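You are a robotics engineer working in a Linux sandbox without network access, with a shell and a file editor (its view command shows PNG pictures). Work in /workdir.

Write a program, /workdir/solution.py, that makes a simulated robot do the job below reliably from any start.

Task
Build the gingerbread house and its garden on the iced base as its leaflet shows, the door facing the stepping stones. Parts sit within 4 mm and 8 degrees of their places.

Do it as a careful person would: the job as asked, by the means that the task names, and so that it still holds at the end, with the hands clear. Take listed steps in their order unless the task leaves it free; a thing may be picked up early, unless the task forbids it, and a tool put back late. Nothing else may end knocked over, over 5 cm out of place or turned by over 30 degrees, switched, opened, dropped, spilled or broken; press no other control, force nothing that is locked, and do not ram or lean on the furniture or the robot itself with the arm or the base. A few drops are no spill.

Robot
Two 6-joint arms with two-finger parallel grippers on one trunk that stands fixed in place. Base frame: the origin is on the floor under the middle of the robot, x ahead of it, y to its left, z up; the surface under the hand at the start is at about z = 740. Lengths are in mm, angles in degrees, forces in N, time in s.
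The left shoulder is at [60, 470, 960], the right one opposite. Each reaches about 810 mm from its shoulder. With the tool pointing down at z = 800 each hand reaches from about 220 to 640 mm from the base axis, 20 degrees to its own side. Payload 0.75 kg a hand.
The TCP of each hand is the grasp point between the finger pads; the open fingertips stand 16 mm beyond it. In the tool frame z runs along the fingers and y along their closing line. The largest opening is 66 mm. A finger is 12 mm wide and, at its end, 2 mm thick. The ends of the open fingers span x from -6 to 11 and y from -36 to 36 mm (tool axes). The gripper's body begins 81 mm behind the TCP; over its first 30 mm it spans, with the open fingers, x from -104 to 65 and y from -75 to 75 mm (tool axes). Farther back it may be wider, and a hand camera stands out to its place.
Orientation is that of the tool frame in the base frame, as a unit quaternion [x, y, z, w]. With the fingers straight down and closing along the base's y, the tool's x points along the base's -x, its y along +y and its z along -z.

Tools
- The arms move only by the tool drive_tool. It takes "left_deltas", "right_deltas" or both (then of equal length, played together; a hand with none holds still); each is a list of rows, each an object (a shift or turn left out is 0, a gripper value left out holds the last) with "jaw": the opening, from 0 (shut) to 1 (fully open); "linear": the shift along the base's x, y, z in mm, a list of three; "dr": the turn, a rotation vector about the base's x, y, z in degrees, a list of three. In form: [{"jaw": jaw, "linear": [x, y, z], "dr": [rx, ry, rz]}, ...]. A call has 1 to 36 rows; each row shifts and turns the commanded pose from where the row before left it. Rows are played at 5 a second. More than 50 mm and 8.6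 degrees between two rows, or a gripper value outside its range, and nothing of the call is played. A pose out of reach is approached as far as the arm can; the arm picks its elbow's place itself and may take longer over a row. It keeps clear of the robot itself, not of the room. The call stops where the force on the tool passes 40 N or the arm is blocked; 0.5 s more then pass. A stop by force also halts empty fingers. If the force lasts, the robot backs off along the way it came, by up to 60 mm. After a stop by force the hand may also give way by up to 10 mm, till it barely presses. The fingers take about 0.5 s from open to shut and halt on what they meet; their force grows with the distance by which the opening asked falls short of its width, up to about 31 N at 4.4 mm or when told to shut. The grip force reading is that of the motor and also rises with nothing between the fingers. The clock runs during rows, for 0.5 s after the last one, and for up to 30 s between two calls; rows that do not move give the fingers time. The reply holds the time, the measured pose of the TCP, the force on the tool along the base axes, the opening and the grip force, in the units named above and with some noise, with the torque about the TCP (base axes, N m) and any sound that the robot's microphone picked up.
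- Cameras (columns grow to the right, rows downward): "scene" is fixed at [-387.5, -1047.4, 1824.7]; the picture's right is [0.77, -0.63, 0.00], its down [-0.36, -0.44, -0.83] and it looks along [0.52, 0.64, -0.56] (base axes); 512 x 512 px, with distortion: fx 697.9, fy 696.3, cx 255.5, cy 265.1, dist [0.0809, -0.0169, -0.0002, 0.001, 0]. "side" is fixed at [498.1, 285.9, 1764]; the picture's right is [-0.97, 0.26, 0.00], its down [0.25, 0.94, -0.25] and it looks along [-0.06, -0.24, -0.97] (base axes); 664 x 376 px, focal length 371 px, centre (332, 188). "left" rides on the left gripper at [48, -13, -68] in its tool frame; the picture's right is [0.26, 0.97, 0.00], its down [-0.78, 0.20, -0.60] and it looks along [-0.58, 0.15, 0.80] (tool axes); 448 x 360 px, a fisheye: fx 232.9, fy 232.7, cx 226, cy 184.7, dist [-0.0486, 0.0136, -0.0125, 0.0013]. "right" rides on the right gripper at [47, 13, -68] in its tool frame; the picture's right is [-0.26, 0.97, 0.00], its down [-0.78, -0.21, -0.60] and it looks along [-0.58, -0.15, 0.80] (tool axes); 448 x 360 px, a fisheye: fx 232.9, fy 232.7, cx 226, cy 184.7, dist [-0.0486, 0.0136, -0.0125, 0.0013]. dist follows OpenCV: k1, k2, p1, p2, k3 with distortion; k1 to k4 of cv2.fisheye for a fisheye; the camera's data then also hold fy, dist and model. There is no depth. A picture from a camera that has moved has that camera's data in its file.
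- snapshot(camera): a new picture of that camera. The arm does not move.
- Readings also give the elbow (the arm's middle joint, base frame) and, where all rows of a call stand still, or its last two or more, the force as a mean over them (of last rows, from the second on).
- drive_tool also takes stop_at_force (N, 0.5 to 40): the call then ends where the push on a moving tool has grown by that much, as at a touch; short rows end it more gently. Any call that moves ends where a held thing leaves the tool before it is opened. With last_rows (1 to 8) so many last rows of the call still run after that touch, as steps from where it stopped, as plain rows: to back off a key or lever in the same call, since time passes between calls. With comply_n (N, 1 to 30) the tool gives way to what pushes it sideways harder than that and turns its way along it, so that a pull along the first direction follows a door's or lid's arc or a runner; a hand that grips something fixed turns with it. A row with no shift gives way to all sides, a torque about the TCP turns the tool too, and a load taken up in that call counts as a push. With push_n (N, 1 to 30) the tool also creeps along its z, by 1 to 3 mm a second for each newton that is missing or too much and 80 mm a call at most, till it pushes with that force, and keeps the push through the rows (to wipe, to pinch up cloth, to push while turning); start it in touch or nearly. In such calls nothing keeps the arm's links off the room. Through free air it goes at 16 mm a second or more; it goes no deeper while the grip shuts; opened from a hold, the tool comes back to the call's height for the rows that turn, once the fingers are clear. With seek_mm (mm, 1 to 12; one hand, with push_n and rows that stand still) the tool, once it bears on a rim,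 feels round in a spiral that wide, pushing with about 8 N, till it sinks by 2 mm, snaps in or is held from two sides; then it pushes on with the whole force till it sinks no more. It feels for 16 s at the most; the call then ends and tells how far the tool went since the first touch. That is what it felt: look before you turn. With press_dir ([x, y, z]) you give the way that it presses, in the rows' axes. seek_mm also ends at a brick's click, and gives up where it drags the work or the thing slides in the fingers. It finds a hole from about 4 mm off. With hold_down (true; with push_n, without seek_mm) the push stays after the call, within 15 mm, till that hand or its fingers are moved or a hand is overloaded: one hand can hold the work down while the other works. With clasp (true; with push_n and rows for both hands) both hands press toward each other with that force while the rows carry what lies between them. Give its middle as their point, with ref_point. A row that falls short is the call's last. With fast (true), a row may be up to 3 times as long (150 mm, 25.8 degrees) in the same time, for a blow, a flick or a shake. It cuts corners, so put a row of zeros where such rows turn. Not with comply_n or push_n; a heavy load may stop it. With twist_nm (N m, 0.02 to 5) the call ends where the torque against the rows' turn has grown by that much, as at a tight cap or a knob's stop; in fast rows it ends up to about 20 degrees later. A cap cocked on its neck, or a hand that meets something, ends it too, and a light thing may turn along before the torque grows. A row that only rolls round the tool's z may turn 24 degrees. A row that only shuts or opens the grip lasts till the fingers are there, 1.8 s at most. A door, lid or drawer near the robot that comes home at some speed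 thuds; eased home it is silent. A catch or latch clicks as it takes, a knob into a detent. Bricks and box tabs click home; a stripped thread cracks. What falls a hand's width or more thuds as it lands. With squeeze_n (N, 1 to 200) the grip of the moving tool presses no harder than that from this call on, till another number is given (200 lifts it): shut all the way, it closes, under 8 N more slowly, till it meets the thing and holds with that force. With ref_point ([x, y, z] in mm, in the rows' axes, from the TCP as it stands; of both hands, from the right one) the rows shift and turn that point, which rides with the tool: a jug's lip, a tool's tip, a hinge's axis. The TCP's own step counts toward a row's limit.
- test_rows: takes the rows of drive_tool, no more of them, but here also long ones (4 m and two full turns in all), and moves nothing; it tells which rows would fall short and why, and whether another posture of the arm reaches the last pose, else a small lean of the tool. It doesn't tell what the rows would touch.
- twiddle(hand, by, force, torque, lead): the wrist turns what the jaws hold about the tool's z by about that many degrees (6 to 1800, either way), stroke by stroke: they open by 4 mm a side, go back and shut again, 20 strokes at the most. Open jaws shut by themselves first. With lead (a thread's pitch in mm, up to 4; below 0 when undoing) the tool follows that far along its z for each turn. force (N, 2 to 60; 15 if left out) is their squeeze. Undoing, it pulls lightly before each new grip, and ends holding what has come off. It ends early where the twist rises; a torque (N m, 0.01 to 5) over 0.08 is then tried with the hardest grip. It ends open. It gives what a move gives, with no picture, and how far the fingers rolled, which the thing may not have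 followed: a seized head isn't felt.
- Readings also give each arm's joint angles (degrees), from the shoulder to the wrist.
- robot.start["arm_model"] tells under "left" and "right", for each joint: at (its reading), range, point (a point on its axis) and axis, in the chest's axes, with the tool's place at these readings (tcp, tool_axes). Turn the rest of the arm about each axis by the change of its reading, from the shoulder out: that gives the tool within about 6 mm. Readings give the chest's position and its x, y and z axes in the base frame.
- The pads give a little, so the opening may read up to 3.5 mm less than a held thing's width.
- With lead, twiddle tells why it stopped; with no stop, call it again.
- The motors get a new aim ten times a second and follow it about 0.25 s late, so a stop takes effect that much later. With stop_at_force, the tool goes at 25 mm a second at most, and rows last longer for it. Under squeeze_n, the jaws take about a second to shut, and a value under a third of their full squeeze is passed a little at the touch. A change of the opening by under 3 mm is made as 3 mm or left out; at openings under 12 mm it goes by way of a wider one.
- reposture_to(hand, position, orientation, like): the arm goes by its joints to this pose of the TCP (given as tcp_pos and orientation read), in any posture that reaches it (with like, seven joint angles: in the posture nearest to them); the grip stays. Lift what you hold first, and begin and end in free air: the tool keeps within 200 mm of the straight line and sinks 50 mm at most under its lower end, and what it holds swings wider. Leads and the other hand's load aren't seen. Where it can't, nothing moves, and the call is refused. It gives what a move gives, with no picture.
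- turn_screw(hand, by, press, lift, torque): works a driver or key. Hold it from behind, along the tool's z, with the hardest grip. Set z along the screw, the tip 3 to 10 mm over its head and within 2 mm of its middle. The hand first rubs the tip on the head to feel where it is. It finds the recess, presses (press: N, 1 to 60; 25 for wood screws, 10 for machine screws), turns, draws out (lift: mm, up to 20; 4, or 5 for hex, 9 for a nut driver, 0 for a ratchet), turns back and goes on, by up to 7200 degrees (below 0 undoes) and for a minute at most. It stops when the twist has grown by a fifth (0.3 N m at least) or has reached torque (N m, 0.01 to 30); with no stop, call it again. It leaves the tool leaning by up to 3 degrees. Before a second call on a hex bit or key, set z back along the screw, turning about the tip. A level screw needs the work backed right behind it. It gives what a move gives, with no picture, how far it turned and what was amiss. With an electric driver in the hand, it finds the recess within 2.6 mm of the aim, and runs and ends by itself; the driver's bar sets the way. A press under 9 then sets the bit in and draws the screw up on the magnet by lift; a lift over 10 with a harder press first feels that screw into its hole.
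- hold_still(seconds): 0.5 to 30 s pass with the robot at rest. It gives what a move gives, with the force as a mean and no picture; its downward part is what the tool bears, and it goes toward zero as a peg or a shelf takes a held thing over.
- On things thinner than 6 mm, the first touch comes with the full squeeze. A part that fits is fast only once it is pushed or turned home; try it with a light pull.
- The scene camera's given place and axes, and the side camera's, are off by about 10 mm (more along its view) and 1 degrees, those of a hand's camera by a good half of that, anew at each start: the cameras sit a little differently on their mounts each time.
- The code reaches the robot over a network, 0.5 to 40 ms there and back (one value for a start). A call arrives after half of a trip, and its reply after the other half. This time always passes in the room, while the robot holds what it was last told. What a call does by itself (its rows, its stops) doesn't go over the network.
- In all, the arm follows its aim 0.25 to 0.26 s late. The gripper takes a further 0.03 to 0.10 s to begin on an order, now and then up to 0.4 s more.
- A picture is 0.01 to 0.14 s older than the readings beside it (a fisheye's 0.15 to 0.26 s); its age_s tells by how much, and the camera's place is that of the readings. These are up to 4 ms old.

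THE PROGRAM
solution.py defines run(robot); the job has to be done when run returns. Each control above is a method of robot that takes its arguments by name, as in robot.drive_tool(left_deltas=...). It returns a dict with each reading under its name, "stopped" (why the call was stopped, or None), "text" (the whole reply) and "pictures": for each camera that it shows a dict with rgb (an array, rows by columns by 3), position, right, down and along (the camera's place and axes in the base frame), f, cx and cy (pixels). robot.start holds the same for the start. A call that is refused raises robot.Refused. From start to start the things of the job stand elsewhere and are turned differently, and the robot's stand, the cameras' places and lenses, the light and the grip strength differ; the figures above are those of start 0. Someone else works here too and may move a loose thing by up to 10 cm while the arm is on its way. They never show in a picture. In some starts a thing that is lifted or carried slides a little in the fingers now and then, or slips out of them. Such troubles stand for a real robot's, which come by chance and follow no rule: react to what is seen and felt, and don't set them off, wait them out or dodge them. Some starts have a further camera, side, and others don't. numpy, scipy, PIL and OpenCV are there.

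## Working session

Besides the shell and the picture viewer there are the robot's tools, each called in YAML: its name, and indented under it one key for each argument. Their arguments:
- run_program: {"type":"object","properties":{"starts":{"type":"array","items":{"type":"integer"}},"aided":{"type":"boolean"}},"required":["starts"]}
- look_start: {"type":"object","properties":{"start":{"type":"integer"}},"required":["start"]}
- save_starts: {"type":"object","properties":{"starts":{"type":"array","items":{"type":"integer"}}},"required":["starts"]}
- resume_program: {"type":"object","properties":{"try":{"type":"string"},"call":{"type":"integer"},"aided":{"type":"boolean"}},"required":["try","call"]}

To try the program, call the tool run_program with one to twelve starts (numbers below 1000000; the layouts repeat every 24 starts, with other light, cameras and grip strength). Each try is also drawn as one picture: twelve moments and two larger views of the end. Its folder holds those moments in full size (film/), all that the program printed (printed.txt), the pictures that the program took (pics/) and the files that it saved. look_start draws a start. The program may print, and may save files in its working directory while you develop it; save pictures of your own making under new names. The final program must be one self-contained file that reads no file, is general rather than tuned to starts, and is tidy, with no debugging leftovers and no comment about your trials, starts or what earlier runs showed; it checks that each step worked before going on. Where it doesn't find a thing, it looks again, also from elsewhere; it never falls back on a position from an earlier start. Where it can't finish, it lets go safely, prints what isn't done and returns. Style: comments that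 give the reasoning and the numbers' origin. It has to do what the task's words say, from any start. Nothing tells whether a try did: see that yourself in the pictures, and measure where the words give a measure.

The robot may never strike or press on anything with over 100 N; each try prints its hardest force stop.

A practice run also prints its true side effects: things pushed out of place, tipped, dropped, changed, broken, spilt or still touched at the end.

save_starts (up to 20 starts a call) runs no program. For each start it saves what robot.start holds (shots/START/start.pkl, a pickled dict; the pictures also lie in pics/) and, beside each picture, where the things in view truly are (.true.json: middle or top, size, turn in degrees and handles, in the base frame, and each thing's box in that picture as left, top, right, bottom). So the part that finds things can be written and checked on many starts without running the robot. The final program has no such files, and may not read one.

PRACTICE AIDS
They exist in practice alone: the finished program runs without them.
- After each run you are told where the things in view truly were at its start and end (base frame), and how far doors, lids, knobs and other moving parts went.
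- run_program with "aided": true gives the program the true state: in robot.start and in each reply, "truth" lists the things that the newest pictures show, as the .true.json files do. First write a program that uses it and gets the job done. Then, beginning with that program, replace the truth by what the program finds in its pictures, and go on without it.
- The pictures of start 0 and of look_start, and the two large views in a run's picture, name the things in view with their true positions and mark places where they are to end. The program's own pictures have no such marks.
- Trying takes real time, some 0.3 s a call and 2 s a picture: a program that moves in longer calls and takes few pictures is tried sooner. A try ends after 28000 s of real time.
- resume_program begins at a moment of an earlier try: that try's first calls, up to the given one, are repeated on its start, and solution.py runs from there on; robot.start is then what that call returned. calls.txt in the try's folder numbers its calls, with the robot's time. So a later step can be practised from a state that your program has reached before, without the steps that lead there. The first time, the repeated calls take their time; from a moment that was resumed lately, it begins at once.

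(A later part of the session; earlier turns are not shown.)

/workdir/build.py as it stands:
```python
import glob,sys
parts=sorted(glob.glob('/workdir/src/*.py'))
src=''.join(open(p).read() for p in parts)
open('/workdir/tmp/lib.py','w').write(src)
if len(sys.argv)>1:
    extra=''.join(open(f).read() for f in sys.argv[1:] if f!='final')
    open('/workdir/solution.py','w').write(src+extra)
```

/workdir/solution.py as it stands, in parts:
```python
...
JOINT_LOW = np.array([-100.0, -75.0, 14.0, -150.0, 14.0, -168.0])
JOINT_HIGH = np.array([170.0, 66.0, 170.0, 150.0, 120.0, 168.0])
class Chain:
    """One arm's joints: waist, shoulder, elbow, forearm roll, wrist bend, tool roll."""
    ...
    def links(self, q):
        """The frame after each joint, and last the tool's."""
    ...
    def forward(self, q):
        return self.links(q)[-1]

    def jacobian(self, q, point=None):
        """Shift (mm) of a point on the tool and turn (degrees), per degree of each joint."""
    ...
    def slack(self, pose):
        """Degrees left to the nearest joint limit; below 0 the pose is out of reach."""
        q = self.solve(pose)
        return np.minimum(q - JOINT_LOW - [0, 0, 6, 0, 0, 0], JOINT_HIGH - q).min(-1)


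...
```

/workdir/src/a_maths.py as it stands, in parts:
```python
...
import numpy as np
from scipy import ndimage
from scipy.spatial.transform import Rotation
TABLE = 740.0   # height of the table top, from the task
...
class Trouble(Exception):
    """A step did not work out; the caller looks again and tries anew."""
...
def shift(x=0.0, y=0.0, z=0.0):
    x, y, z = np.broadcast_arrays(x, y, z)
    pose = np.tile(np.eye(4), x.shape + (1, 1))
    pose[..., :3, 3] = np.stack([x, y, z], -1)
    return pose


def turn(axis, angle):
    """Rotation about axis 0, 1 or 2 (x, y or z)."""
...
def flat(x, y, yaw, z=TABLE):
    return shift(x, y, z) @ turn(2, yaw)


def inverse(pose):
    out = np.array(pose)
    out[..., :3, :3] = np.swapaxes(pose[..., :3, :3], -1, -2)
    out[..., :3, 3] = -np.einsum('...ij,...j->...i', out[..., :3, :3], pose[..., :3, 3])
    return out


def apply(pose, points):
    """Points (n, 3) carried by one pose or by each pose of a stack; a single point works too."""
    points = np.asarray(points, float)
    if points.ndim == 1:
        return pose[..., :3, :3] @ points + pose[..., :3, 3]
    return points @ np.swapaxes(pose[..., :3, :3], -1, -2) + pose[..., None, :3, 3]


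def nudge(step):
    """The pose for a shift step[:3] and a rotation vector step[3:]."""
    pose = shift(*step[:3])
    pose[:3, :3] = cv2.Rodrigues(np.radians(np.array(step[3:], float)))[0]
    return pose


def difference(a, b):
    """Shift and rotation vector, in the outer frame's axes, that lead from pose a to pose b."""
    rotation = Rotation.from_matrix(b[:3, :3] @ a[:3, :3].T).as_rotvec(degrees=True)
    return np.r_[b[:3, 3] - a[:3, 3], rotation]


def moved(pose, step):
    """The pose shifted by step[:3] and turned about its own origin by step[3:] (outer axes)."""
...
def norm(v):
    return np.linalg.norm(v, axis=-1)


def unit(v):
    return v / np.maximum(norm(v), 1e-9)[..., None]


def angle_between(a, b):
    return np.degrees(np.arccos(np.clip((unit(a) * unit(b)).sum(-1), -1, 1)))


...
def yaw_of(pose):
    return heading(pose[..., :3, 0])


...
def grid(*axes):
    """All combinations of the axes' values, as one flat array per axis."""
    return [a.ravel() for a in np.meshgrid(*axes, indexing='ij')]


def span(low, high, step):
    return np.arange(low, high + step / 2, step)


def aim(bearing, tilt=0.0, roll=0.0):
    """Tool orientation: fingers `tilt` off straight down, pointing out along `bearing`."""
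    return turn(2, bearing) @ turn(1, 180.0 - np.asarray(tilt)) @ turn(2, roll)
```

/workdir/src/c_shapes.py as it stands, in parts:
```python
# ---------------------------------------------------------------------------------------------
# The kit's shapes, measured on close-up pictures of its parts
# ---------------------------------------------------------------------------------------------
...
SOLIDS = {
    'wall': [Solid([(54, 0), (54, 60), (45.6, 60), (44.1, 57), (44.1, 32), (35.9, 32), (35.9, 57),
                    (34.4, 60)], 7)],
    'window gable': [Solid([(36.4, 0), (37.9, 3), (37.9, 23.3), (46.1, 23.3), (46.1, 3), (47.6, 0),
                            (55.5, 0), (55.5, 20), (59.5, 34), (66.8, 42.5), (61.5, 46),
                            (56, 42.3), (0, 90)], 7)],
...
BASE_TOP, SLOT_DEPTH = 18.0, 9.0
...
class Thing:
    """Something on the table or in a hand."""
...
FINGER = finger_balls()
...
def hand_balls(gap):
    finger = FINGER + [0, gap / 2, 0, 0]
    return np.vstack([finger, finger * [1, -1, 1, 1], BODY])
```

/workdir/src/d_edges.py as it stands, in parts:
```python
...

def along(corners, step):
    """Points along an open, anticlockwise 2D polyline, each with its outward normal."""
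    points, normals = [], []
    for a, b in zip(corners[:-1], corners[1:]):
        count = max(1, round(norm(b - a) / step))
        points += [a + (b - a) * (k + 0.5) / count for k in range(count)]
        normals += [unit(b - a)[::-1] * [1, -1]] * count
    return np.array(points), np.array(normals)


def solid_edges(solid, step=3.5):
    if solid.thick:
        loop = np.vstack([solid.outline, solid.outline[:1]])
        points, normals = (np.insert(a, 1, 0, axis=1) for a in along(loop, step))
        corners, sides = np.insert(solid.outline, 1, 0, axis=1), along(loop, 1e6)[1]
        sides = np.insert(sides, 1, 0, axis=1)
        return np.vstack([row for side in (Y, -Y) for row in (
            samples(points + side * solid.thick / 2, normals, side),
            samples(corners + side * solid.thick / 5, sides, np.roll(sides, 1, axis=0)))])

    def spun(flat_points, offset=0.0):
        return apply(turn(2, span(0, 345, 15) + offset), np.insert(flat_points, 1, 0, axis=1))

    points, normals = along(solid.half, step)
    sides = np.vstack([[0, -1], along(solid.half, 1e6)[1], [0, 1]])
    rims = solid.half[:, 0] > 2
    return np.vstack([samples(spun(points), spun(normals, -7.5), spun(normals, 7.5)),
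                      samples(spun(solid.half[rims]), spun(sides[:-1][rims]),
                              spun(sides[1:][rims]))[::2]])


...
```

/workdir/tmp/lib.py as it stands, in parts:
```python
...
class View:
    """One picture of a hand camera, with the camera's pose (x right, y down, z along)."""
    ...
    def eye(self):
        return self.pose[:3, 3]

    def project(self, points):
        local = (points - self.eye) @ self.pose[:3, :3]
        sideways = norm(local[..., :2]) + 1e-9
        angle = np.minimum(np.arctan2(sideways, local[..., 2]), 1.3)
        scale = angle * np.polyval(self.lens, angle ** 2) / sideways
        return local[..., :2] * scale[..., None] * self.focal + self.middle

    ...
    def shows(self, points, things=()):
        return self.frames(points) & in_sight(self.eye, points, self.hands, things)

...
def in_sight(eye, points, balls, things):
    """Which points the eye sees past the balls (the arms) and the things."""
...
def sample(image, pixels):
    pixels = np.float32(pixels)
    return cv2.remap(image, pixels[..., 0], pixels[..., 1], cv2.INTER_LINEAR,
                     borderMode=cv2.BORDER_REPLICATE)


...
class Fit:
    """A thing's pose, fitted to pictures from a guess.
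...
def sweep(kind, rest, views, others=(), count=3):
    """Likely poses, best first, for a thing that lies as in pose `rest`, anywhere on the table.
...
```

View /workdir/tmp/a.png

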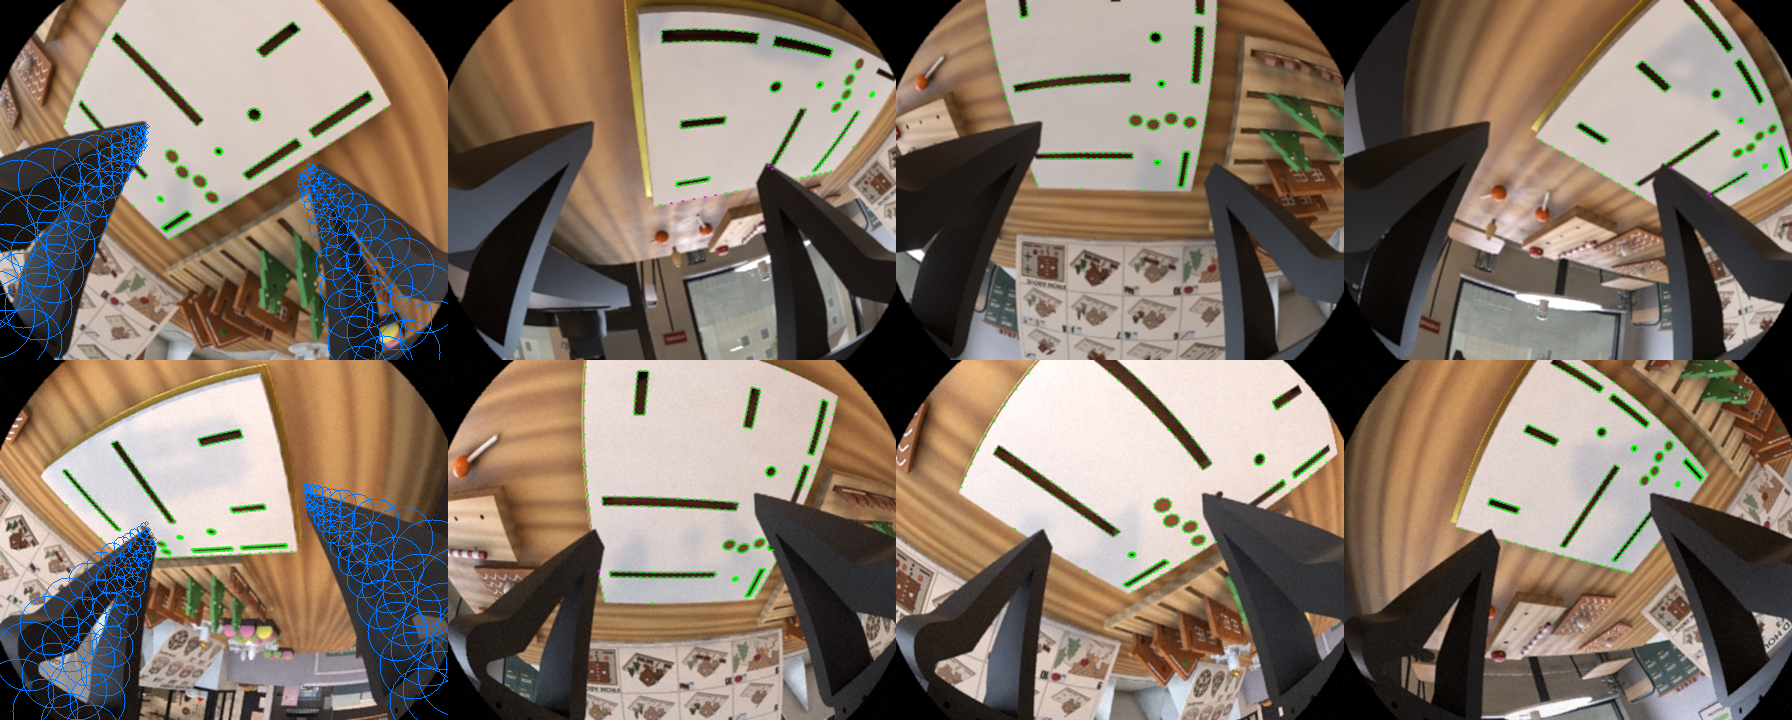

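```bash
cd /workdir; sed -i 's/^from scipy import ndimage$/from scipy.optimize import least_squares/' src/a_maths.py; cat > src/f_arm.py <<'EOF'


# ---------------------------------------------------------------------------------------------
# One arm
# ---------------------------------------------------------------------------------------------

OPEN = 66.0   # the largest opening


class Arm(Chain):
    """Drives the true tool pose: the joint readings plus `zero`, which calibration finds."""
    # Measured against the readings: a joint sticks till its order leads it by STICK degrees, and
    # gives way by one degree under STIFF N mm.
    STICK = np.array([0.1, 0.55, 0.3, 0.15, 0.18, 0.1])
    STIFF = np.array([750.0, 4600.0, 4000.0, 175.0, 650.0, 180.0])

    def __init__(self, robot, name):
        super().__init__(name)
        self.robot, self.name = robot, name
        self.zero, self.trim = np.zeros(6), np.zeros(6)
        self.load, self.hold = None, None   # the thing in the hand, and its pose in the tool frame
        self.read(robot.start)
        picture = robot.start['pictures'][name]
        camera = shift(*picture['position'])
        camera[:3, :3] = Rotation.from_matrix(
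            np.transpose([picture[axis] for axis in ('right', 'down', 'along')])).as_matrix()
        self.mount = self.given_mount = inverse(self.pose) @ camera
        self.home = shift(300, -300 * self.sign, 1000) @ aim(35 * self.sign)
        self.order, self.adrift = self.pose, True

    def read(self, reply):
        """The joint angles come rounded to 0.1 degrees; the tool's reading sharpens them."""
        q = np.delete(reply[f'{self.name}_joint angles'], 2)
        tool = shift(*reply[f'{self.name}_tcp_pos'])
        tool[:3, :3] = Rotation.from_quat(reply[f'{self.name}_orientation']).as_matrix()
        self.reading = q + np.linalg.lstsq(
            np.vstack([np.eye(6), self.jacobian(q)]),
            np.r_[np.zeros(6), difference(self.forward(q), tool)], rcond=None)[0]
        self.gap = reply[f'{self.name}_finger_gap']
        if self.load:
            self.load.pose = self.pose @ self.hold

    @property
    def q(self):
        return self.reading + self.zero

    @property
    def pose(self):
        return self.forward(self.q)

    def balls(self, q=None, gap=None, loaded=True):
        """The hand, the forearm and the load as balls in the room, for one or many postures."""
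        frames = self.links(self.q if q is None else q)
        hand = hand_balls(self.gap if gap is None else gap)
        if self.load and loaded:
            hand = np.vstack([hand, carried(self.hold, PART_BALLS[self.load.kind])])
        return np.concatenate([carried(frames[-1], hand), carried(frames[2], FOREARM_BALLS)], -2)

    def take_up(self):
        """After a stop the commanded pose is unknown; an absolute move on the spot settles it."""
        try:
            self.read(self.robot.reposture_to(
                hand=self.name, position=self.order[:3, 3].tolist(),
                orientation=Rotation.from_matrix(self.order[:3, :3]).as_quat().tolist(),
                like=np.insert(self.reading, 2, 0).tolist()))
            self.adrift = False
        except self.robot.Refused:
            pass   # too near the other hand: the feedback bridges the offset till next time

    def play(self, orders, gap=None, **options):
        """Send poses (as the robot reads them) as rows."""
        rows = []
        for order in orders:
            step, self.order = difference(self.order, order), order
            count = int(max(norm(step[:3]) / 49, norm(step[3:]) / 8.5)) + 1
            row = {'linear': (step[:3] / count).tolist(), 'dr': (step[3:] / count).tolist()}
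            rows += [row if gap is None else {**row, 'jaw': min(gap / OPEN, 1.0)}] * count
        for first in range(0, len(rows), 36):
            reply = self.robot.drive_tool(**{f'{self.name}_deltas': rows[first:first + 36]},
                                          **options)
            self.read(reply)
            if reply['stopped']:
                self.order, self.adrift = self.forward(self.reading), True
                raise Trouble(f'the {self.name} arm was stopped: {reply["stopped"]}')

    def order_for(self, q, lead=0.0):
        """The order that holds the joints at q, where shoulder and elbow sag under the arm."""
        frames = self.links(q)
        levers = [norm(frames[-1][..., :2, 3] + 3 * frames[4][..., :2, 3]
                       - 4 * frames[k][..., :2, 3]) / 4 for k in (1, 2)]
        sag = np.multiply.outer(levers[0], [0, -0.002, 0, 0, 0, 0])
        sag += np.multiply.outer(levers[1], [0, 0, -0.0014, 0, 0, 0])
        return self.forward(q - self.zero + sag + self.trim + lead)

    def follow(self, path, gap=None):
        """Go through joint postures, one a row, leading each joint by its friction."""
        steps = np.diff(np.vstack([self.q, path]), axis=0)
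        orders = list(self.order_for(path, self.STICK * np.tanh(steps / 0.08)))
        # The last row takes the lead off again, or the joints would creep on.
        self.play(orders + [orders[-1], self.order_for(path[-1])], gap)

    def straight(self, pose, pace):
        """Postures along the straight line to a pose, `pace` mm a row and slower at its end."""
        step = difference(self.pose, pose)
        rows = max(norm(step[:3]) / pace, norm(step[3:]) / min(pace, 7.0))
        return self.solve(np.array([moved(self.pose, step * share) for share in eased(rows)]))

    def glide(self, pose, pace=10.0, gap=None):
        self.follow(self.straight(pose, pace), gap)

    def settle(self, pose, within=1.2):
        """Feed the remaining error back, a few times at most."""
        goal = self.solve(pose)
        for _ in range(4):
            error = difference(self.pose, pose)
            if norm(error[:3]) < within and norm(error[3:]) < 0.7 * within:
                return
            self.trim += 0.45 * np.clip(goal - self.q, -1, 1)
            self.follow(goal[None])

    def grip(self, gap, squeeze=200):
        self.play([self.order] * 3, gap, squeeze_n=squeeze)


def eased(rows):
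    """Shares of a way that takes `rows` rows at full speed, with a soft start and a softer end."""
    speeds = np.r_[0.4, 0.75, np.ones(int(max(np.ceil(rows - 2.4), 0))), 0.7, 0.4, 0.15]
    speeds = speeds if rows > 1.2 else np.array([0.5, 0.5, 0.2])
    return np.cumsum(speeds) / speeds.sum()
EOF
cat >> src/c_shapes.py <<'EOF'


def carried(pose, balls):
    points = apply(pose, balls[:, :3])
    return np.concatenate([points, np.broadcast_to(balls[:, 3:], points.shape[:-1] + (1,))], -1)


def part_balls(solid):
    """Balls along a solid's rim, or along its axis if it is round."""
    if solid.thick is None:
        heights = np.linspace(solid.half[0, 1], solid.half[-1, 1], 14)[1:-1]
        return np.c_[0 * heights, 0 * heights, heights, np.interp(heights, *solid.half.T[::-1])]
    points, normals = along(np.vstack([solid.outline, solid.outline[:1]]), 14)
    radius = min(solid.size)
    if solid.size[2] == radius:   # a slab that lies flat
        x, y = grid(*(np.linspace(radius - s, s - radius, 6) for s in solid.size[:2]))
        return np.c_[x, y, 0 * x + radius, 0 * x + radius]
    return np.insert(points - radius * normals, [1, 2], [0, radius], axis=1)


def along(corners, step):
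    """Points along an open, anticlockwise 2D polyline, each with its outward normal."""
    points, normals = [], []
    for a, b in zip(corners[:-1], corners[1:]):
        count = max(1, round(norm(b - a) / step))
        points += [a + (b - a) * (k + 0.5) / count for k in range(count)]
        normals += [unit(b - a)[::-1] * [1, -1]] * count
    return np.array(points), np.array(normals)


FOREARM_BALLS = np.array([(0, 0, z, 38.0) for z in span(0, 300, 37.5)])
PART_BALLS = {kind: np.vstack([part_balls(solid) for solid in solids])
              for kind, solids in SOLIDS.items()}
EOF
python3 - <<'EOF'
s=open('/workdir/src/d_edges.py').read()
a=s.index('def along'); b=s.index('def solid_edges')
open('/workdir/src/d_edges.py','w').write(s[:a]+s[b:])
EOF
cat > src/g_bench.py <<'EOF'


# ---------------------------------------------------------------------------------------------
# The bench: what stands where, and how the arms get about without touching it
# ---------------------------------------------------------------------------------------------

def ball_gaps(a, b):
    """The least gap between each cloud of balls in a and the one cloud b."""
    squares = (a[..., None, :3] ** 2).sum(-1) + (b[:, :3] ** 2).sum(-1) - 2 * a[..., :3] @ b[:, :3].T
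    return (np.sqrt(np.maximum(squares, 0)) - a[..., 3:] - b[:, 3]).min((-1, -2))


class Bench:
    ROOMY = 22.0   # the gap kept on free moves: the arm strays up to 10 mm from its path

    def __init__(self, robot):
        self.robot = robot
        self.arms = [Arm(robot, name) for name in ('left', 'right')]
        self.things = []
        self.base = self.rack = None
        self.floor = TABLE + 115   # till the table is surveyed: over the tallest part, with errors
        self.balance = {arm: np.ones(3, np.float32) for arm in self.arms}

    def other(self, arm):
        return self.arms[arm is self.arms[0]]

    def standing(self, *but):
        """The things that are in no hand."""
        loads = [arm.load for arm in self.arms]
        return [thing for thing in self.things if thing not in but and thing not in loads]

    def clearance(self, balls, things):
        """The least gap between each cloud of balls and the room with these things in it."""
        points, radii = balls[..., :3], balls[..., 3]
        x, y, z = np.moveaxis(points, -1, 0)
        gaps = np.minimum(z - self.floor, np.maximum(x - 170, z - 835))   # the robot's platform
        gaps = np.minimum(gaps, np.hypot(x - 20, y) - 60)                 # and its post
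        # The leaflet leans back behind the work. Fingers may reach for what lies at its foot.
        gaps = np.minimum(gaps, np.where(radii > 12, 0.85 * (690 - x) + 0.5 * (z - TABLE), 99))
        if self.rack:   # to the left of the rack stands someone else's work, up to 80 mm high
            beside = np.maximum(self.rack.centre[1] + 125 - y, 310 - x)
            gaps = np.minimum(gaps, np.maximum(beside, z - TABLE - 80))
        gaps = (gaps - radii).min(-1)
        low, high = points.reshape(-1, 3).min(0) - 70, points.reshape(-1, 3).max(0) + 70
        for thing in things:
            if norm(thing.centre - np.clip(thing.centre, low, high)) < norm(thing.size):
                gaps = np.minimum(gaps, (thing.distance(points) - radii).min(-1))
        return gaps

    def room_for(self, arm, q, gap=None, mind_other=True):
        """The gap that an arm would have in each posture, from the room and the other arm."""
        balls = arm.balls(q, gap)
        gaps = self.clearance(balls, self.standing())
        return np.minimum(gaps, ball_gaps(balls, self.other(arm).balls())) if mind_other else gaps

    def way(self, arm, goal, gap):
        """Joint postures, one a row, that lead to the goal pose clear of everything, or None."""
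        start, end = arm.q, arm.solve(goal)
        width = max(arm.gap, gap or 0)
        tight = np.minimum(self.room_for(arm, np.array([start, end]), width), self.ROOMY) - 2

        def lifted(pose, height):
            """Higher, and drawn in toward the shoulder as far as reach demands."""
            inward = unit((arm.shoulder - pose[:3, 3]) * [1, 1, 0])
            tries = np.array([moved(pose, height * Z + d * inward) for d in (0, 15, 30, 60, 100)])
            return np.clip(arm.solve(tries[np.argmax(arm.slack(tries) > -3)]),
                           JOINT_LOW, JOINT_HIGH)

        def detours():
            for first, last in ((0, 0), (50, 0), (0, 50), (50, 50), (110, 50), (50, 110),
                                (110, 110)):
                yield [lifted(p, h) for p, h in ((arm.pose, first), (goal, last)) if h]
            random = np.random.default_rng(0)
            for spread in np.linspace(0, 1, 24):
                ends = [lifted(p @ shift(z=-random.uniform(0, 60) * spread), random.uniform(20, 90))
                        for p in (arm.pose, goal)]
                middle = (ends[0] + ends[1]) / 2 + random.normal(size=6) * 25 * spread
                middle[:3] = (arm.solve(arm.home)[:3] + middle[:3]) / 2
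                yield [ends[0], np.clip(middle, JOINT_LOW, JOINT_HIGH), ends[1]]

        for corners in detours():
            corners = np.array([start, *corners, end])
            fine = np.vstack([np.linspace(a, b, int(np.abs(b - a).max() / 2) + 2)[:-1]
                              for a, b in zip(corners[:-1], corners[1:])] + [end])
            poses = arm.forward(fine)
            shifts = norm(np.diff(poses[:, :3, 3], axis=0))
            turns = np.degrees(norm(np.diff(poses[:, :3, :3], axis=0).reshape(-1, 9)) / np.sqrt(2))
            gone = np.r_[0, np.cumsum(np.maximum(shifts, 2 * turns))]
            needed = np.minimum(self.ROOMY, np.minimum(tight[0] + 0.15 * gone,
                                                       tight[1] + 0.15 * (gone[-1] - gone)))
            if all((self.room_for(arm, fine[k::5], width) >= needed[k::5]).all()
                   for k in (0, 2, 4) if k < len(fine)):
                rows = np.max([shifts / 44, turns / 7.6, np.abs(np.diff(fine, axis=0)).max(1) / 10],
                              axis=0)
                rows = np.r_[0, np.cumsum(rows + 1e-6)]
                at = eased(rows[-1]) * rows[-1]
                return np.transpose([np.interp(at, rows, joint) for joint in fine.T])
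        return None

    def travel(self, arm, goal, gap=None, shoo=True):
        """A free move. The other arm goes home first if it is in the way and may be shooed."""
        other = self.other(arm)
        if arm.adrift and self.room_for(arm, arm.q) > self.ROOMY:
            arm.take_up()
        crowded = shoo and ball_gaps(arm.balls(arm.solve(goal), gap), other.balls()) < self.ROOMY
        path = None if crowded else self.way(arm, goal, gap)
        if path is None and shoo:
            self.travel(other, other.home, shoo=False)
            path = self.way(arm, goal, gap)
        if path is None:
            raise Trouble(f'no free way for the {arm.name} arm')
        arm.trim *= 0.6   # what was learnt at one spot holds only in part at the next
        arm.follow(path, gap)

    def snap(self, arm):
        """A picture from where the arm stands. The still row first brings fresh readings."""
        arm.play([arm.order])
        picture = self.robot.snapshot(camera=arm.name)['pictures'][arm.name]
        hands = np.vstack([arm.balls(loaded=False)[:2 * len(FINGER)],
                           self.other(arm).balls(loaded=False)])
        view = View(picture, arm.pose @ arm.mount, hands)
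        view.balance = self.balance[arm]
        return view

    def look(self, spots, arms=None, distances=(170, 220, 280), wish=None, but=(), shoo=True):
        """A picture of these points, from the best place that one of the empty hands can reach.

        `wish` adds a cost, in seconds of travel, for each eye point and posture.
        """
        spots = np.reshape(spots, (-1, 3))
        distance, slope, bearing, roll = grid(distances, (5, 20, 35, 50, 65, 80), span(0, 330, 30),
                                              span(0, 330, 30))
        # The fingers fill the picture's lower half, so the middle goes 20 degrees above its axis.
        cameras = (shift(*spots.mean(0)) @ turn(2, bearing) @ turn(1, slope) @ shift(z=distance)
                   @ turn(0, 180) @ turn(2, roll) @ turn(0, -20))
        offers = []
        for arm in arms or [arm for arm in self.arms if not arm.load]:
            poses = cameras @ inverse(arm.mount)
            index = np.flatnonzero(arm.slack(poses) > 0)
            q = arm.solve(poses[index])
            costs = np.abs(q - arm.q).max(1) / 45 + (distance[index] - distances[0]) / 25
            costs += wish(cameras[index, :3, 3], q) if wish else slope[index] / 25
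            offers += [(cost, arm, i, poses[i]) for cost, i in zip(costs, index)]
        offers.sort(key=lambda offer: offer[0])
        things, sight, good = [t for t in self.things if t not in but], {}, []
        for cost, arm, i, pose in offers:
            if len(good) > 2 and cost > good[2][0]:
                break
            q, blockers = arm.solve(pose), self.other(arm).balls(loaded=False)
            if (arm, i // 12) not in sight:
                sight[arm, i // 12] = in_sight(cameras[i, :3, 3], spots, blockers, things).mean()
            if sight[arm, i // 12] > 0.15 and self.room_for(arm, q, OPEN, not shoo) > self.ROOMY:
                crowded = ball_gaps(arm.balls(q, OPEN), blockers) < self.ROOMY
                good.append((cost + 8 * (1 - sight[arm, i // 12]) + 3 * crowded, arm, pose))
                good.sort(key=lambda offer: offer[0])
        for _, arm, pose in good[:4]:
            if not shoo and self.way(arm, pose, OPEN) is None:
                continue
            self.travel(arm, pose, OPEN, shoo)
            return self.snap(arm)
        raise Trouble('no place to look from')
EOF
cat > src/h_calibrate.py <<'EOF'


# ---------------------------------------------------------------------------------------------
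# Calibration on the iced base
# ---------------------------------------------------------------------------------------------

class Calibration:
    """Finds each arm's joint offsets and camera mount from many views of the base.

    The task gives the tool as 2 to 6 degrees off its readings and a hand camera as some
    millimetres and half a degree off its mount; DOUBT shares that out over the twelve unknowns.
    """
    DOUBT = np.array([1.2, 0.5, 0.5, 2.5, 1.5, 2.5, 4.0, 4.0, 8.0, 0.6, 0.6, 0.6])
    SCATTER = np.array([0.3, 0.3, 0.3, 0.06, 0.06, 0.06])   # of a pose, due to the readings

    def __init__(self, arms):
        self.arms, self.sightings, self.values = arms, [], np.zeros(25)
        self.moves = [0]   # the sightings before which the base has been moved

    def add(self, arm, view, fit):
        """Take in one fit of the base, update the arms and return the base's pose."""
        centre = shift(*fit.thing.middle)
        weights = np.linalg.cholesky(np.linalg.inv(
            np.linalg.inv(fit.information + 1e-3 * np.eye(6)) + np.diag(self.SCATTER ** 2))).T
        self.sightings.append((self.arms.index(arm), arm.reading, weights, fit.pose,
                               inverse(inverse(view.pose) @ fit.pose @ centre)))
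        worst, result = self.solve(self.moves)
        if worst > 6:   # someone has moved the base: find out when
            splits = [self.moves + [k] for k in range(self.moves[-1] + 1, len(self.sightings))]
            for moves in splits:
                trial = self.solve(moves)[1]
                if trial.cost < result.cost - 15:
                    result, self.moves = trial, moves
        self.values = result.x[:25]
        for each, values in zip(self.arms, self.values[:24].reshape(2, 12)):
            each.zero, each.mount = values[:6], each.given_mount @ nudge(values[6:])
        return flat(*result.x[-3:], TABLE + self.values[24])

    def base_moved(self):
        self.moves = sorted({*self.moves, len(self.sightings)})

    def solve(self, moves):
        side, readings, weights, rough, seen = (np.array(a) for a in zip(*self.sightings))
        stay = np.searchsorted(moves, np.arange(len(side)), 'right') - 1

        def errors(values):
            cameras = np.zeros((len(side), 4, 4))
            for k, (arm, own) in enumerate(zip(self.arms, values[:24].reshape(2, 12))):
                cameras[side == k] = (arm.forward(readings[side == k] + own[:6])
                                      @ arm.given_mount @ nudge(own[6:]))
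            places = flat(*values[25:].reshape(-1, 3)[stay].T, TABLE + values[24] + BASE_TOP / 2)
            off = seen @ inverse(cameras) @ places
            turns = np.degrees(off[:, [2, 0, 1], [1, 2, 0]] - off[:, [1, 2, 0], [2, 0, 1]]) / 2
            misfit = np.einsum('nij,nj->ni', weights, np.c_[off[:, :3, 3], turns])
            return np.r_[values[:25] / np.r_[self.DOUBT, self.DOUBT, 1.0], misfit.ravel()]

        first = np.c_[rough[moves, :2, 3], yaw_of(rough[moves])]
        result = least_squares(errors, np.r_[self.values, first.ravel()], method='lm')
        return np.abs(result.fun).max(), result
EOF
cat > src/i_survey.py <<'EOF'


# ---------------------------------------------------------------------------------------------
# Finding things
# ---------------------------------------------------------------------------------------------

class Surveyor(Bench):
    """The bench, with the means to find out what stands where."""
    # Points to look at so that the pictures cover all of the table that the arms can reach.
    LOOKOUTS = [(500, -40), (290, -40), (660, -130), (660, -360), (470, -230), (480, -420),
                (280, -330), (270, 260), (430, 260), (610, 260)]

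    def __init__(self, robot):
        super().__init__(robot)
        self.calibration = Calibration(self.arms)

    def base_in(self, view):
        """The base's pose in one view, free in all six ways: the camera's own errors go in too."""
        others = self.standing(self.base) + [arm.load for arm in self.arms if arm.load]
        if self.base:
            fit = Fit('base', self.base.pose, [view], [4, 4, 3, 1, 1, 1.5], others)
            if fit.match > 0.75 and fit.count > 60:
                return fit
        fits = [Fit('base', pose, [view], [8, 8, 12, 4, 4, 2])
                for pose in sweep('base', flat(0, 0, 0), [view])]
        fits = [fit for fit in fits if fit.match > 0.7 and fit.count > 90]
        return max(fits, key=lambda fit: fit.match * fit.count, default=None)

    def calibrate(self, rounds):
        """Look at the base from postures as unlike each other as may be."""
        for arm in self.arms:
            seen, lookouts = [], itertools.cycle(self.LOOKOUTS[:5])

            def unlike(eyes, q):
                apart = [norm((q - earlier) * [1.5, 1.5, 1, 1, 1, 0.5]) for earlier in seen]
                steep = angle_between(eyes - spot, Z)
                return np.maximum(steep - 35, 0) / 4 - (np.min(apart, 0) / 12 if seen else 0)

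            fit = self.base
            for _ in range(rounds + 5):
                spot = self.base.centre if fit else np.array([*next(lookouts), TABLE])
                view = self.look(spot, [arm], (215, 260) if fit else (300, 340), unlike)
                fit = self.base_in(view)
                if fit:
                    seen.append(arm.q)
                    self.place_base(self.calibration.add(arm, view, fit))
                    self.weigh_colours(arm, view, fit)
                if len(seen) == rounds:
                    break
            else:
                raise Trouble('the iced base was not found')

    def weigh_colours(self, arm, view, fit):
        """The icing is white: it tells the camera's colour cast."""
        x, y = grid(span(-120, 120, 12), span(-84, 84, 12))
        points = apply(fit.pose, np.c_[x, y, 0 * x + BASE_TOP])
        pixels = view.project(points[view.shows(points, self.standing(self.base))])
        rgb = sample(view.rgb, pixels[None])[0]
        rgb = rgb[(rgb.max(1) < 250) & (rgb[:, 2] > np.median(rgb[:, 2]) - 15)]
        if len(rgb) > 20:
            self.balance[arm] = (self.balance[arm] + np.median(rgb[:, 1:2] / rgb, axis=0)) / 2

    def place_base(self, pose):
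        if not self.base:
            self.base = Thing('base', pose)
            self.things.append(self.base)
        for thing in self.things:
            if thing.seat is not None:
                thing.pose = pose @ thing.seat
        self.base.pose = pose
EOF
cat > tmp/dbg.py <<'EOF'


# ---- development only ----
import pickle, time, traceback, os
np.set_printoptions(precision=2,suppress=True,linewidth=170)
NOTE=open('note.txt','w'); T0=time.time(); VIEWS=[]; MOVES=[]; NOW={'t':0,'calls':0,'wait':0}
def say(*a): print('[%4.0f %4.0f %3d]'%(time.time()-T0,NOW['t'],len(VIEWS)),*a,file=NOTE,flush=True)
class Spy:
    def __init__(s,r): s.r=r; s.start=r.start; s.Refused=r.Refused
    def __getattr__(s,n):
        def f(**kw):
            t=time.time(); r=getattr(s.r,n)(**kw); NOW['wait']+=time.time()-t; NOW['calls']+=1; NOW['t']=r.get('t',NOW['t']); NOW['last']=r
            if r.get('stopped'): say('STOP',r['stopped'])
            return r
        return f
def wrap_method(cls,name):
    def deco(g):
        f=getattr(cls,name); setattr(cls,name,lambda s,*a,**k:g(f,s,*a,**k))
    return deco
@wrap_method(Bench,'snap')
def _(f,s,arm):
    v=f(s,arm); v.index=len(VIEWS); r=NOW['last']; p=r['pictures'][arm.name]
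    VIEWS.append(dict(pic={**p,'rgb':cv2.imencode('.png',p['rgb'])[1]},pose=v.pose,hands=v.hands,balance=v.balance,arm=arm.name,reading=arm.reading,zero=arm.zero,mount=arm.mount,truth=r.get('truth'),
        things=[(t.kind,t.pose.copy(),t.seat is not None,any(a.load is t for a in s.arms)) for t in s.things],call=NOW['calls'],t=NOW['t']))
    return v
@wrap_method(Arm,'follow')
def _(f,s,path,*a,**k):
    q0=s.q; f(s,path,*a,**k); MOVES.append((s.name,q0,path[-1],s.q,s.trim.copy(),np.diff(np.vstack([q0,path]),axis=0)[-1],len(path)))
def finish():
    pickle.dump(dict(views=VIEWS,moves=MOVES),open('log.pkl','wb')); say('end; waited %.0f cpu %.0f calls %d'%(NOW['wait'],time.process_time(),NOW['calls']))
EOF
cat > tmp/e13.py <<'EOF'
def run(robot):
    b=Surveyor(Spy(robot))
    try:
        for arm in sorted(b.arms,key=lambda a:-abs(a.pose[1,3])): b.travel(arm,arm.home,shoo=False)
        @wrap_method(Calibration,'add')
        def _(f,s,arm,view,fit):
            p=f(s,arm,view,fit); say(arm.name,fit.count,round(fit.match,2),fit.step,'base',p[:3,3],round(yaw_of(p),2),s.moves); return p
        b.calibrate(7)
        w,r=b.calibration.solve(b.calibration.moves); say('worst',w,'cost',r.cost,b.calibration.values,list(b.balance.values()))
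        say('sd',np.sqrt(np.diag(np.linalg.inv(r.jac.T@r.jac))))
        for p in b.LOOKOUTS: b.look([*p,TABLE],distances=(260,300,340)); say('look',p)
    except Exception: say(traceback.format_exc())
    finish()
EOF
python3 build.py tmp/dbg.py tmp/e13.py; cat > tmp/fake.py <<'EOF'
# kinematic stand-in: checks only that the code runs
import pickle,sys,numpy as np,os
os.chdir('/workdir/tmp'); sys.path.insert(0,'/workdir')
import solution as S
class R:
    class Refused(Exception): pass
    def __init__(s,k):
        s.start=pickle.load(open(f'/workdir/shots/{k}/start.pkl','rb')); s.r=dict(s.start); s.T={n:S.Arm(s,n).pose for n in('left','right')}
    def out(s,n):
        T=s.T[n]; s.r.update({n+'_tcp_pos':T[:3,3],n+'_orientation':S.Rotation.from_matrix(T[:3,:3]).as_quat(),n+'_joint angles':np.insert(S.Chain(n).solve(T),2,0),'stopped':None}); return dict(s.r)
    def reposture_to(s,hand,**k): return s.out(hand)
    def drive_tool(s,**k):
        for n in s.T:
            if n+'_deltas' in k:
                for row in k[n+'_deltas']: s.T[n]=S.moved(s.T[n],np.r_[row['linear'],row['dr']])
                return s.out(n)
    def snapshot(s,camera): return {'pictures':s.start['pictures']}
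S.run(R(int(sys.argv[1])))
EOF
python3 tmp/fake.py 1; cat tmp/note.txt
```

```text
[   3    0   3] Traceback (most recent call last):
  File "/workdir/solution.py", line 1186, in run
    b.calibrate(7)
    ~~~~~~~~~~~^^^
  File "/workdir/solution.py", line 1120, in calibrate
    view = self.look(spot, [arm], (215, 260) if fit else (300, 340), unlike)
  File "/workdir/solution.py", line 1019, in look
    raise Trouble('no place to look from')
solution.Trouble: no place to look from

[   3    0   3] end; waited 0 cpu 4 calls 13
```

```bash
cd /workdir; python3 - <<'EOF'
s=open('src/i_survey.py').read()
s=s.replace("seen, lookouts = [], itertools.cycle(self.LOOKOUTS[:5])","seen, lookouts = [], itertools.cycle([(520, -30), (480, 90), (520, -130), (360, 0)])")
open('src/i_survey.py','w').write(s)
EOF
python3 build.py tmp/dbg.py tmp/e13.py; python3 tmp/fake.py 1; cat tmp/note.txt
```

```text
[  10    0  12] Traceback (most recent call last):
  File "/workdir/solution.py", line 1186, in run
    b.calibrate(7)
    ~~~~~~~~~~~^^^
  File "/workdir/solution.py", line 1129, in calibrate
    raise Trouble('the iced base was not found')
solution.Trouble: the iced base was not found

[  10    0  12] end; waited 0 cpu 13 calls 40
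```

run_program:
  starts: [0,1,2,3]

```text
start 0: the program ran to its end; ended at 10 s after 7 calls; force stops 0; side effects: none; picture: runs/018_start0/film.png
truly, at the start (base frame, mm): iced base middle [505.0, 56.0, 749.0], turned 179.0 degrees; side wall middle [463.0, 319.0, 775.0], turned -86.0 degrees; footed tree half middle [378.0, 357.0, 779.0], turned -86.0 degrees; pointed tree half middle [385.0, 268.0, 782.0], turned -86.0 degrees; side wall middle [504.0, 322.0, 775.0], turned -86.0 degrees; footed tree half middle [426.0, 271.0, 779.0], turned -86.0 degrees; pointed tree half middle [419.0, 361.0, 782.0], turned -86.0 degrees; door gable middle [586.0, 329.0, 791.0], turned -86.0 degrees; window gable middle [545.0, 325.0, 791.0], turned -86.0 degrees; chocolate fence middle [336.0, 375.0, 764.0], turned -86.0 degrees; chocolate fence middle [341.0, 309.0, 764.0], turned -86.0 degrees; chocolate fence middle [346.0, 244.0, 764.0], turned -86.0 degrees; lollipop middle [394.0, -201.0, 776.0], turned -178.0 degrees; roof panel middle [557.0, -132.0, 755.0], turned -6.0 degrees; lollipop middle [552.0, -277.0, 747.0], turned 61.0 degrees; roof panel middle [700.0, -283.0, 755.0], turned -146.0 degrees
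truly, at the end (base frame, mm): iced base middle [505.0, 56.0, 749.0], turned 179.0 degrees; side wall middle [463.0, 319.0, 775.0], turned -86.0 degrees; footed tree half middle [378.0, 357.0, 779.0], turned -86.0 degrees; pointed tree half middle [385.0, 268.0, 782.0], turned -86.0 degrees; side wall middle [504.0, 322.0, 775.0], turned -86.0 degrees; footed tree half middle [426.0, 271.0, 779.0], turned -86.0 degrees; pointed tree half middle [419.0, 361.0, 782.0], turned -86.0 degrees; door gable middle [586.0, 329.0, 791.0], turned -86.0 degrees; window gable middle [545.0, 325.0, 791.0], turned -86.0 degrees; chocolate fence middle [336.0, 375.0, 764.0], turned -86.0 degrees; chocolate fence middle [341.0, 309.0, 764.0], turned -86.0 degrees; chocolate fence middle [346.0, 244.0, 764.0], turned -86.0 degrees; lollipop middle [394.0, -201.0, 776.0], turned -178.0 degrees; roof panel middle [557.0, -132.0, 755.0], turned -6.0 degrees; lollipop middle [552.0, -277.0, 747.0], turned 61.0 degrees; roof panel middle [700.0, -283.0, 755.0], turned -146.0 degrees

start 1: the program ran to its end; ended at 11 s after 7 calls; force stops 0; side effects: none; picture: runs/018_start1/film.png
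truly, at the start (base frame, mm): iced base middle [556.0, 67.0, 749.0], turned 174.0 degrees; side wall middle [495.0, 310.0, 775.0], turned -91.0 degrees; footed tree half middle [413.0, 356.0, 779.0], turned -91.0 degrees; pointed tree half middle [412.0, 266.0, 782.0], turned -91.0 degrees; side wall middle [536.0, 310.0, 775.0], turned -91.0 degrees; footed tree half middle [453.0, 265.0, 779.0], turned -91.0 degrees; pointed tree half middle [454.0, 355.0, 782.0], turned -91.0 degrees; door gable middle [618.0, 309.0, 791.0], turned -91.0 degrees; window gable middle [577.0, 309.0, 791.0], turned -91.0 degrees; chocolate fence middle [372.0, 377.0, 764.0], turned -91.0 degrees; chocolate fence middle [372.0, 311.0, 764.0], turned -91.0 degrees; chocolate fence middle [371.0, 245.0, 764.0], turned -91.0 degrees; lollipop middle [375.0, -121.0, 747.0], turned 175.0 degrees; roof panel middle [223.0, -213.0, 755.0], turned -25.0 degrees; lollipop middle [308.0, -15.0, 747.0], turned 91.0 degrees; roof panel middle [768.0, -276.0, 755.0], turned -113.0 degrees
truly, at the end (base frame, mm): iced base middle [556.0, 67.0, 749.0], turned 174.0 degrees; side wall middle [495.0, 310.0, 775.0], turned -91.0 degrees; footed tree half middle [413.0, 356.0, 779.0], turned -91.0 degrees; pointed tree half middle [412.0, 266.0, 782.0], turned -91.0 degrees; side wall middle [536.0, 310.0, 775.0], turned -91.0 degrees; footed tree half middle [453.0, 265.0, 779.0], turned -91.0 degrees; pointed tree half middle [454.0, 355.0, 782.0], turned -91.0 degrees; door gable middle [618.0, 309.0, 791.0], turned -91.0 degrees; window gable middle [577.0, 309.0, 791.0], turned -91.0 degrees; chocolate fence middle [372.0, 377.0, 764.0], turned -91.0 degrees; chocolate fence middle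 [372.0, 311.0, 764.0], turned -91.0 degrees; chocolate fence middle [371.0, 245.0, 764.0], turned -91.0 degrees; lollipop middle [375.0, -121.0, 747.0], turned 175.0 degrees; roof panel middle [223.0, -213.0, 755.0], turned -25.0 degrees; lollipop middle [308.0, -15.0, 747.0], turned 91.0 degrees; roof panel middle [768.0, -276.0, 755.0], turned -113.0 degrees

start 2: the program ran to its end; ended at 10 s after 7 calls; force stops 0; side effects: none; picture: runs/018_start2/film.png
truly, at the start (base frame, mm): iced base middle [472.0, 41.0, 749.0], turned 86.0 degrees; side wall middle [464.0, 318.0, 775.0], turned -89.0 degrees; footed tree half middle [382.0, 362.0, 779.0], turned -89.0 degrees; pointed tree half middle [383.0, 272.0, 782.0], turned -89.0 degrees; side wall middle [505.0, 319.0, 775.0], turned -89.0 degrees; footed tree half middle [424.0, 273.0, 779.0], turned -89.0 degrees; pointed tree half middle [423.0, 363.0, 782.0], turned -89.0 degrees; door gable middle [587.0, 320.0, 791.0], turned -89.0 degrees; window gable middle [546.0, 319.0, 791.0], turned -89.0 degrees; chocolate fence middle [340.0, 382.0, 764.0], turned -89.0 degrees; chocolate fence middle [341.0, 316.0, 764.0], turned -89.0 degrees; chocolate fence middle [342.0, 250.0, 764.0], turned -89.0 degrees; lollipop middle [747.0, -249.0, 747.0], turned -103.0 degrees; roof panel middle [555.0, -223.0, 755.0], turned -10.0 degrees; lollipop middle [632.0, -54.0, 747.0], turned -4.0 degrees; roof panel middle [658.0, -200.0, 755.0], turned 0.0 degrees
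truly, at the end (base frame, mm): iced base middle [472.0, 41.0, 749.0], turned 86.0 degrees; side wall middle [464.0, 318.0, 775.0], turned -89.0 degrees; footed tree half middle [382.0, 362.0, 779.0], turned -89.0 degrees; pointed tree half middle [383.0, 272.0, 782.0], turned -89.0 degrees; side wall middle [505.0, 319.0, 775.0], turned -89.0 degrees; footed tree half middle [424.0, 273.0, 779.0], turned -89.0 degrees; pointed tree half middle [423.0, 363.0, 782.0], turned -89.0 degrees; door gable middle [587.0, 320.0, 791.0], turned -89.0 degrees; window gable middle [546.0, 319.0, 791.0], turned -89.0 degrees; chocolate fence middle [340.0, 382.0, 764.0], turned -89.0 degrees; chocolate fence middle [341.0, 316.0, 764.0], turned -89.0 degrees; chocolate fence middle [342.0, 250.0, 764.0], turned -89.0 degrees; lollipop middle [747.0, -249.0, 747.0], turned -103.0 degrees; roof panel middle [555.0, -223.0, 755.0], turned -10.0 degrees; lollipop middle [632.0, -54.0, 747.0], turned -4.0 degrees; roof panel middle [658.0, -200.0, 755.0], turned 0.0 degrees

start 3: the program ran to its end; ended at 10 s after 7 calls; force stops 0; side effects: none; picture: runs/018_start3/film.png
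truly, at the start (base frame, mm): iced base middle [449.0, 77.0, 749.0], turned 180.0 degrees; side wall middle [467.0, 318.0, 775.0], turned -89.0 degrees; footed tree half middle [384.0, 361.0, 779.0], turned -89.0 degrees; pointed tree half middle [386.0, 271.0, 782.0], turned -89.0 degrees; side wall middle [508.0, 319.0, 775.0], turned -89.0 degrees; footed tree half middle [427.0, 272.0, 779.0], turned -89.0 degrees; pointed tree half middle [425.0, 362.0, 782.0], turned -89.0 degrees; door gable middle [590.0, 321.0, 791.0], turned -89.0 degrees; window gable middle [549.0, 320.0, 791.0], turned -89.0 degrees; chocolate fence middle [342.0, 381.0, 764.0], turned -89.0 degrees; chocolate fence middle [344.0, 315.0, 764.0], turned -89.0 degrees; chocolate fence middle [345.0, 249.0, 764.0], turned -89.0 degrees; lollipop middle [361.0, -136.0, 747.0], turned 164.0 degrees; roof panel middle [554.0, -166.0, 755.0], turned 14.0 degrees; lollipop middle [281.0, -287.0, 747.0], turned 37.0 degrees; roof panel middle [731.0, -183.0, 755.0], turned -8.0 degrees
truly, at the end (base frame, mm): iced base middle [449.0, 77.0, 749.0], turned 180.0 degrees; side wall middle [467.0, 318.0, 775.0], turned -89.0 degrees; footed tree half middle [384.0, 361.0, 779.0], turned -89.0 degrees; pointed tree half middle [386.0, 271.0, 782.0], turned -89.0 degrees; side wall middle [508.0, 319.0, 775.0], turned -89.0 degrees; footed tree half middle [427.0, 272.0, 779.0], turned -89.0 degrees; pointed tree half middle [425.0, 362.0, 782.0], turned -89.0 degrees; door gable middle [590.0, 321.0, 791.0], turned -89.0 degrees; window gable middle [549.0, 320.0, 791.0], turned -89.0 degrees; chocolate fence middle [342.0, 381.0, 764.0], turned -89.0 degrees; chocolate fence middle [344.0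, 315.0, 764.0], turned -89.0 degrees; chocolate fence middle [345.0, 249.0, 764.0], turned -89.0 degrees; lollipop middle [361.0, -136.0, 747.0], turned 164.0 degrees; roof panel middle [554.0, -166.0, 755.0], turned 14.0 degrees; lollipop middle [281.0, -287.0, 747.0], turned 37.0 degrees; roof panel middle [731.0, -183.0, 755.0], turned -8.0 degrees
```

```bash
cd /workdir; cat runs/018_start0/note.txt; for i in 1 2 3; do grep -A3 -E "worst|end;|Trace" runs/018_start$i/note.txt | grep -v look; done
```

```text
[   8   10   1] left 267 1.0 [-2.91 -2.64 -5.62 -2.22  3.24 -0.34] base [499.6   40.99 739.79] 175.42 [0]
[   8   10   1] Traceback (most recent call last):
  File "solution.py", line 1186, in run
    b.calibrate(7)
    ~~~~~~~~~~~^^^
  File "solution.py", line 1120, in calibrate
    view = self.look(spot, [arm], (215, 260) if fit else (300, 340), unlike)
  File "solution.py", line 1019, in look
    raise Trouble('no place to look from')
<run_path>.Trouble: no place to look from

[   8   10   1] end; waited 6 cpu 2 calls 7
[   9   11   1] Traceback (most recent call last):
  File "solution.py", line 1186, in run
    b.calibrate(7)
    ~~~~~~~~~~~^^^
--
[   9   11   1] end; waited 6 cpu 2 calls 7
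[   8   10   1] Traceback (most recent call last):
  File "solution.py", line 1186, in run
    b.calibrate(7)
    ~~~~~~~~~~~^^^
--
[   8   10   1] end; waited 6 cpu 2 calls 7
[   8   10   1] Traceback (most recent call last):
  File "solution.py", line 1186, in run
    b.calibrate(7)
    ~~~~~~~~~~~^^^
--
[   8   10   1] end; waited 6 cpu 2 calls 7
```

```bash
cd /workdir; python3 - <<'EOF'
s=open('src/i_survey.py').read()
s=s.replace("spot = self.base.centre if fit else np.array([*next(lookouts), TABLE])","spot = np.r_[self.base.centre[:2] if fit else next(lookouts), TABLE + BASE_TOP + 1]")
open('src/i_survey.py','w').write(s)
s=open('tmp/e13.py').read()
s=s.replace("[*p,TABLE],dist","[*p,TABLE+20],dist")
open('tmp/e13.py','w').write(s)
EOF
python3 build.py tmp/dbg.py tmp/e13.py
```

```text
(no output)
```

run_program:
  starts: [0]

```text
start 0: the program ran to its end; ended at 128 s after 78 calls; force stops 0; side effects: none; picture: runs/019_start0/film.png
truly, at the start (base frame, mm): iced base middle [505.0, 56.0, 749.0], turned 179.0 degrees; side wall middle [463.0, 319.0, 775.0], turned -86.0 degrees; footed tree half middle [378.0, 357.0, 779.0], turned -86.0 degrees; pointed tree half middle [385.0, 268.0, 782.0], turned -86.0 degrees; side wall middle [504.0, 322.0, 775.0], turned -86.0 degrees; footed tree half middle [426.0, 271.0, 779.0], turned -86.0 degrees; pointed tree half middle [419.0, 361.0, 782.0], turned -86.0 degrees; door gable middle [586.0, 329.0, 791.0], turned -86.0 degrees; window gable middle [545.0, 325.0, 791.0], turned -86.0 degrees; chocolate fence middle [336.0, 375.0, 764.0], turned -86.0 degrees; chocolate fence middle [341.0, 309.0, 764.0], turned -86.0 degrees; chocolate fence middle [346.0, 244.0, 764.0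], turned -86.0 degrees; lollipop middle [394.0, -201.0, 776.0], turned -178.0 degrees; roof panel middle [557.0, -132.0, 755.0], turned -6.0 degrees; lollipop middle [552.0, -277.0, 747.0], turned 61.0 degrees; roof panel middle [700.0, -283.0, 755.0], turned -146.0 degrees
truly, at the end (base frame, mm): iced base middle [505.0, 56.0, 749.0], turned 179.0 degrees; side wall middle [463.0, 319.0, 775.0], turned -86.0 degrees; footed tree half middle [378.0, 357.0, 779.0], turned -86.0 degrees; pointed tree half middle [385.0, 268.0, 782.0], turned -86.0 degrees; side wall middle [504.0, 322.0, 775.0], turned -86.0 degrees; footed tree half middle [426.0, 271.0, 779.0], turned -86.0 degrees; pointed tree half middle [419.0, 361.0, 782.0], turned -86.0 degrees; door gable middle [586.0, 329.0, 791.0], turned -86.0 degrees; window gable middle [545.0, 325.0, 791.0], turned -86.0 degrees; chocolate fence middle [336.0, 375.0, 764.0], turned -86.0 degrees; chocolate fence middle [341.0, 309.0, 764.0], turned -86.0 degrees; chocolate fence middle [346.0, 244.0, 764.0], turned -86.0 degrees; lollipop middle [394.0, -201.0, 776.0], turned -178.0 degrees; roof panel middle [557.0, -132.0, 755.0], turned -6.0 degrees; lollipop middle [552.0, -277.0, 747.0], turned 61.0 degrees; roof panel middle [700.0, -283.0, 755.0], turned -146.0 degrees
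```

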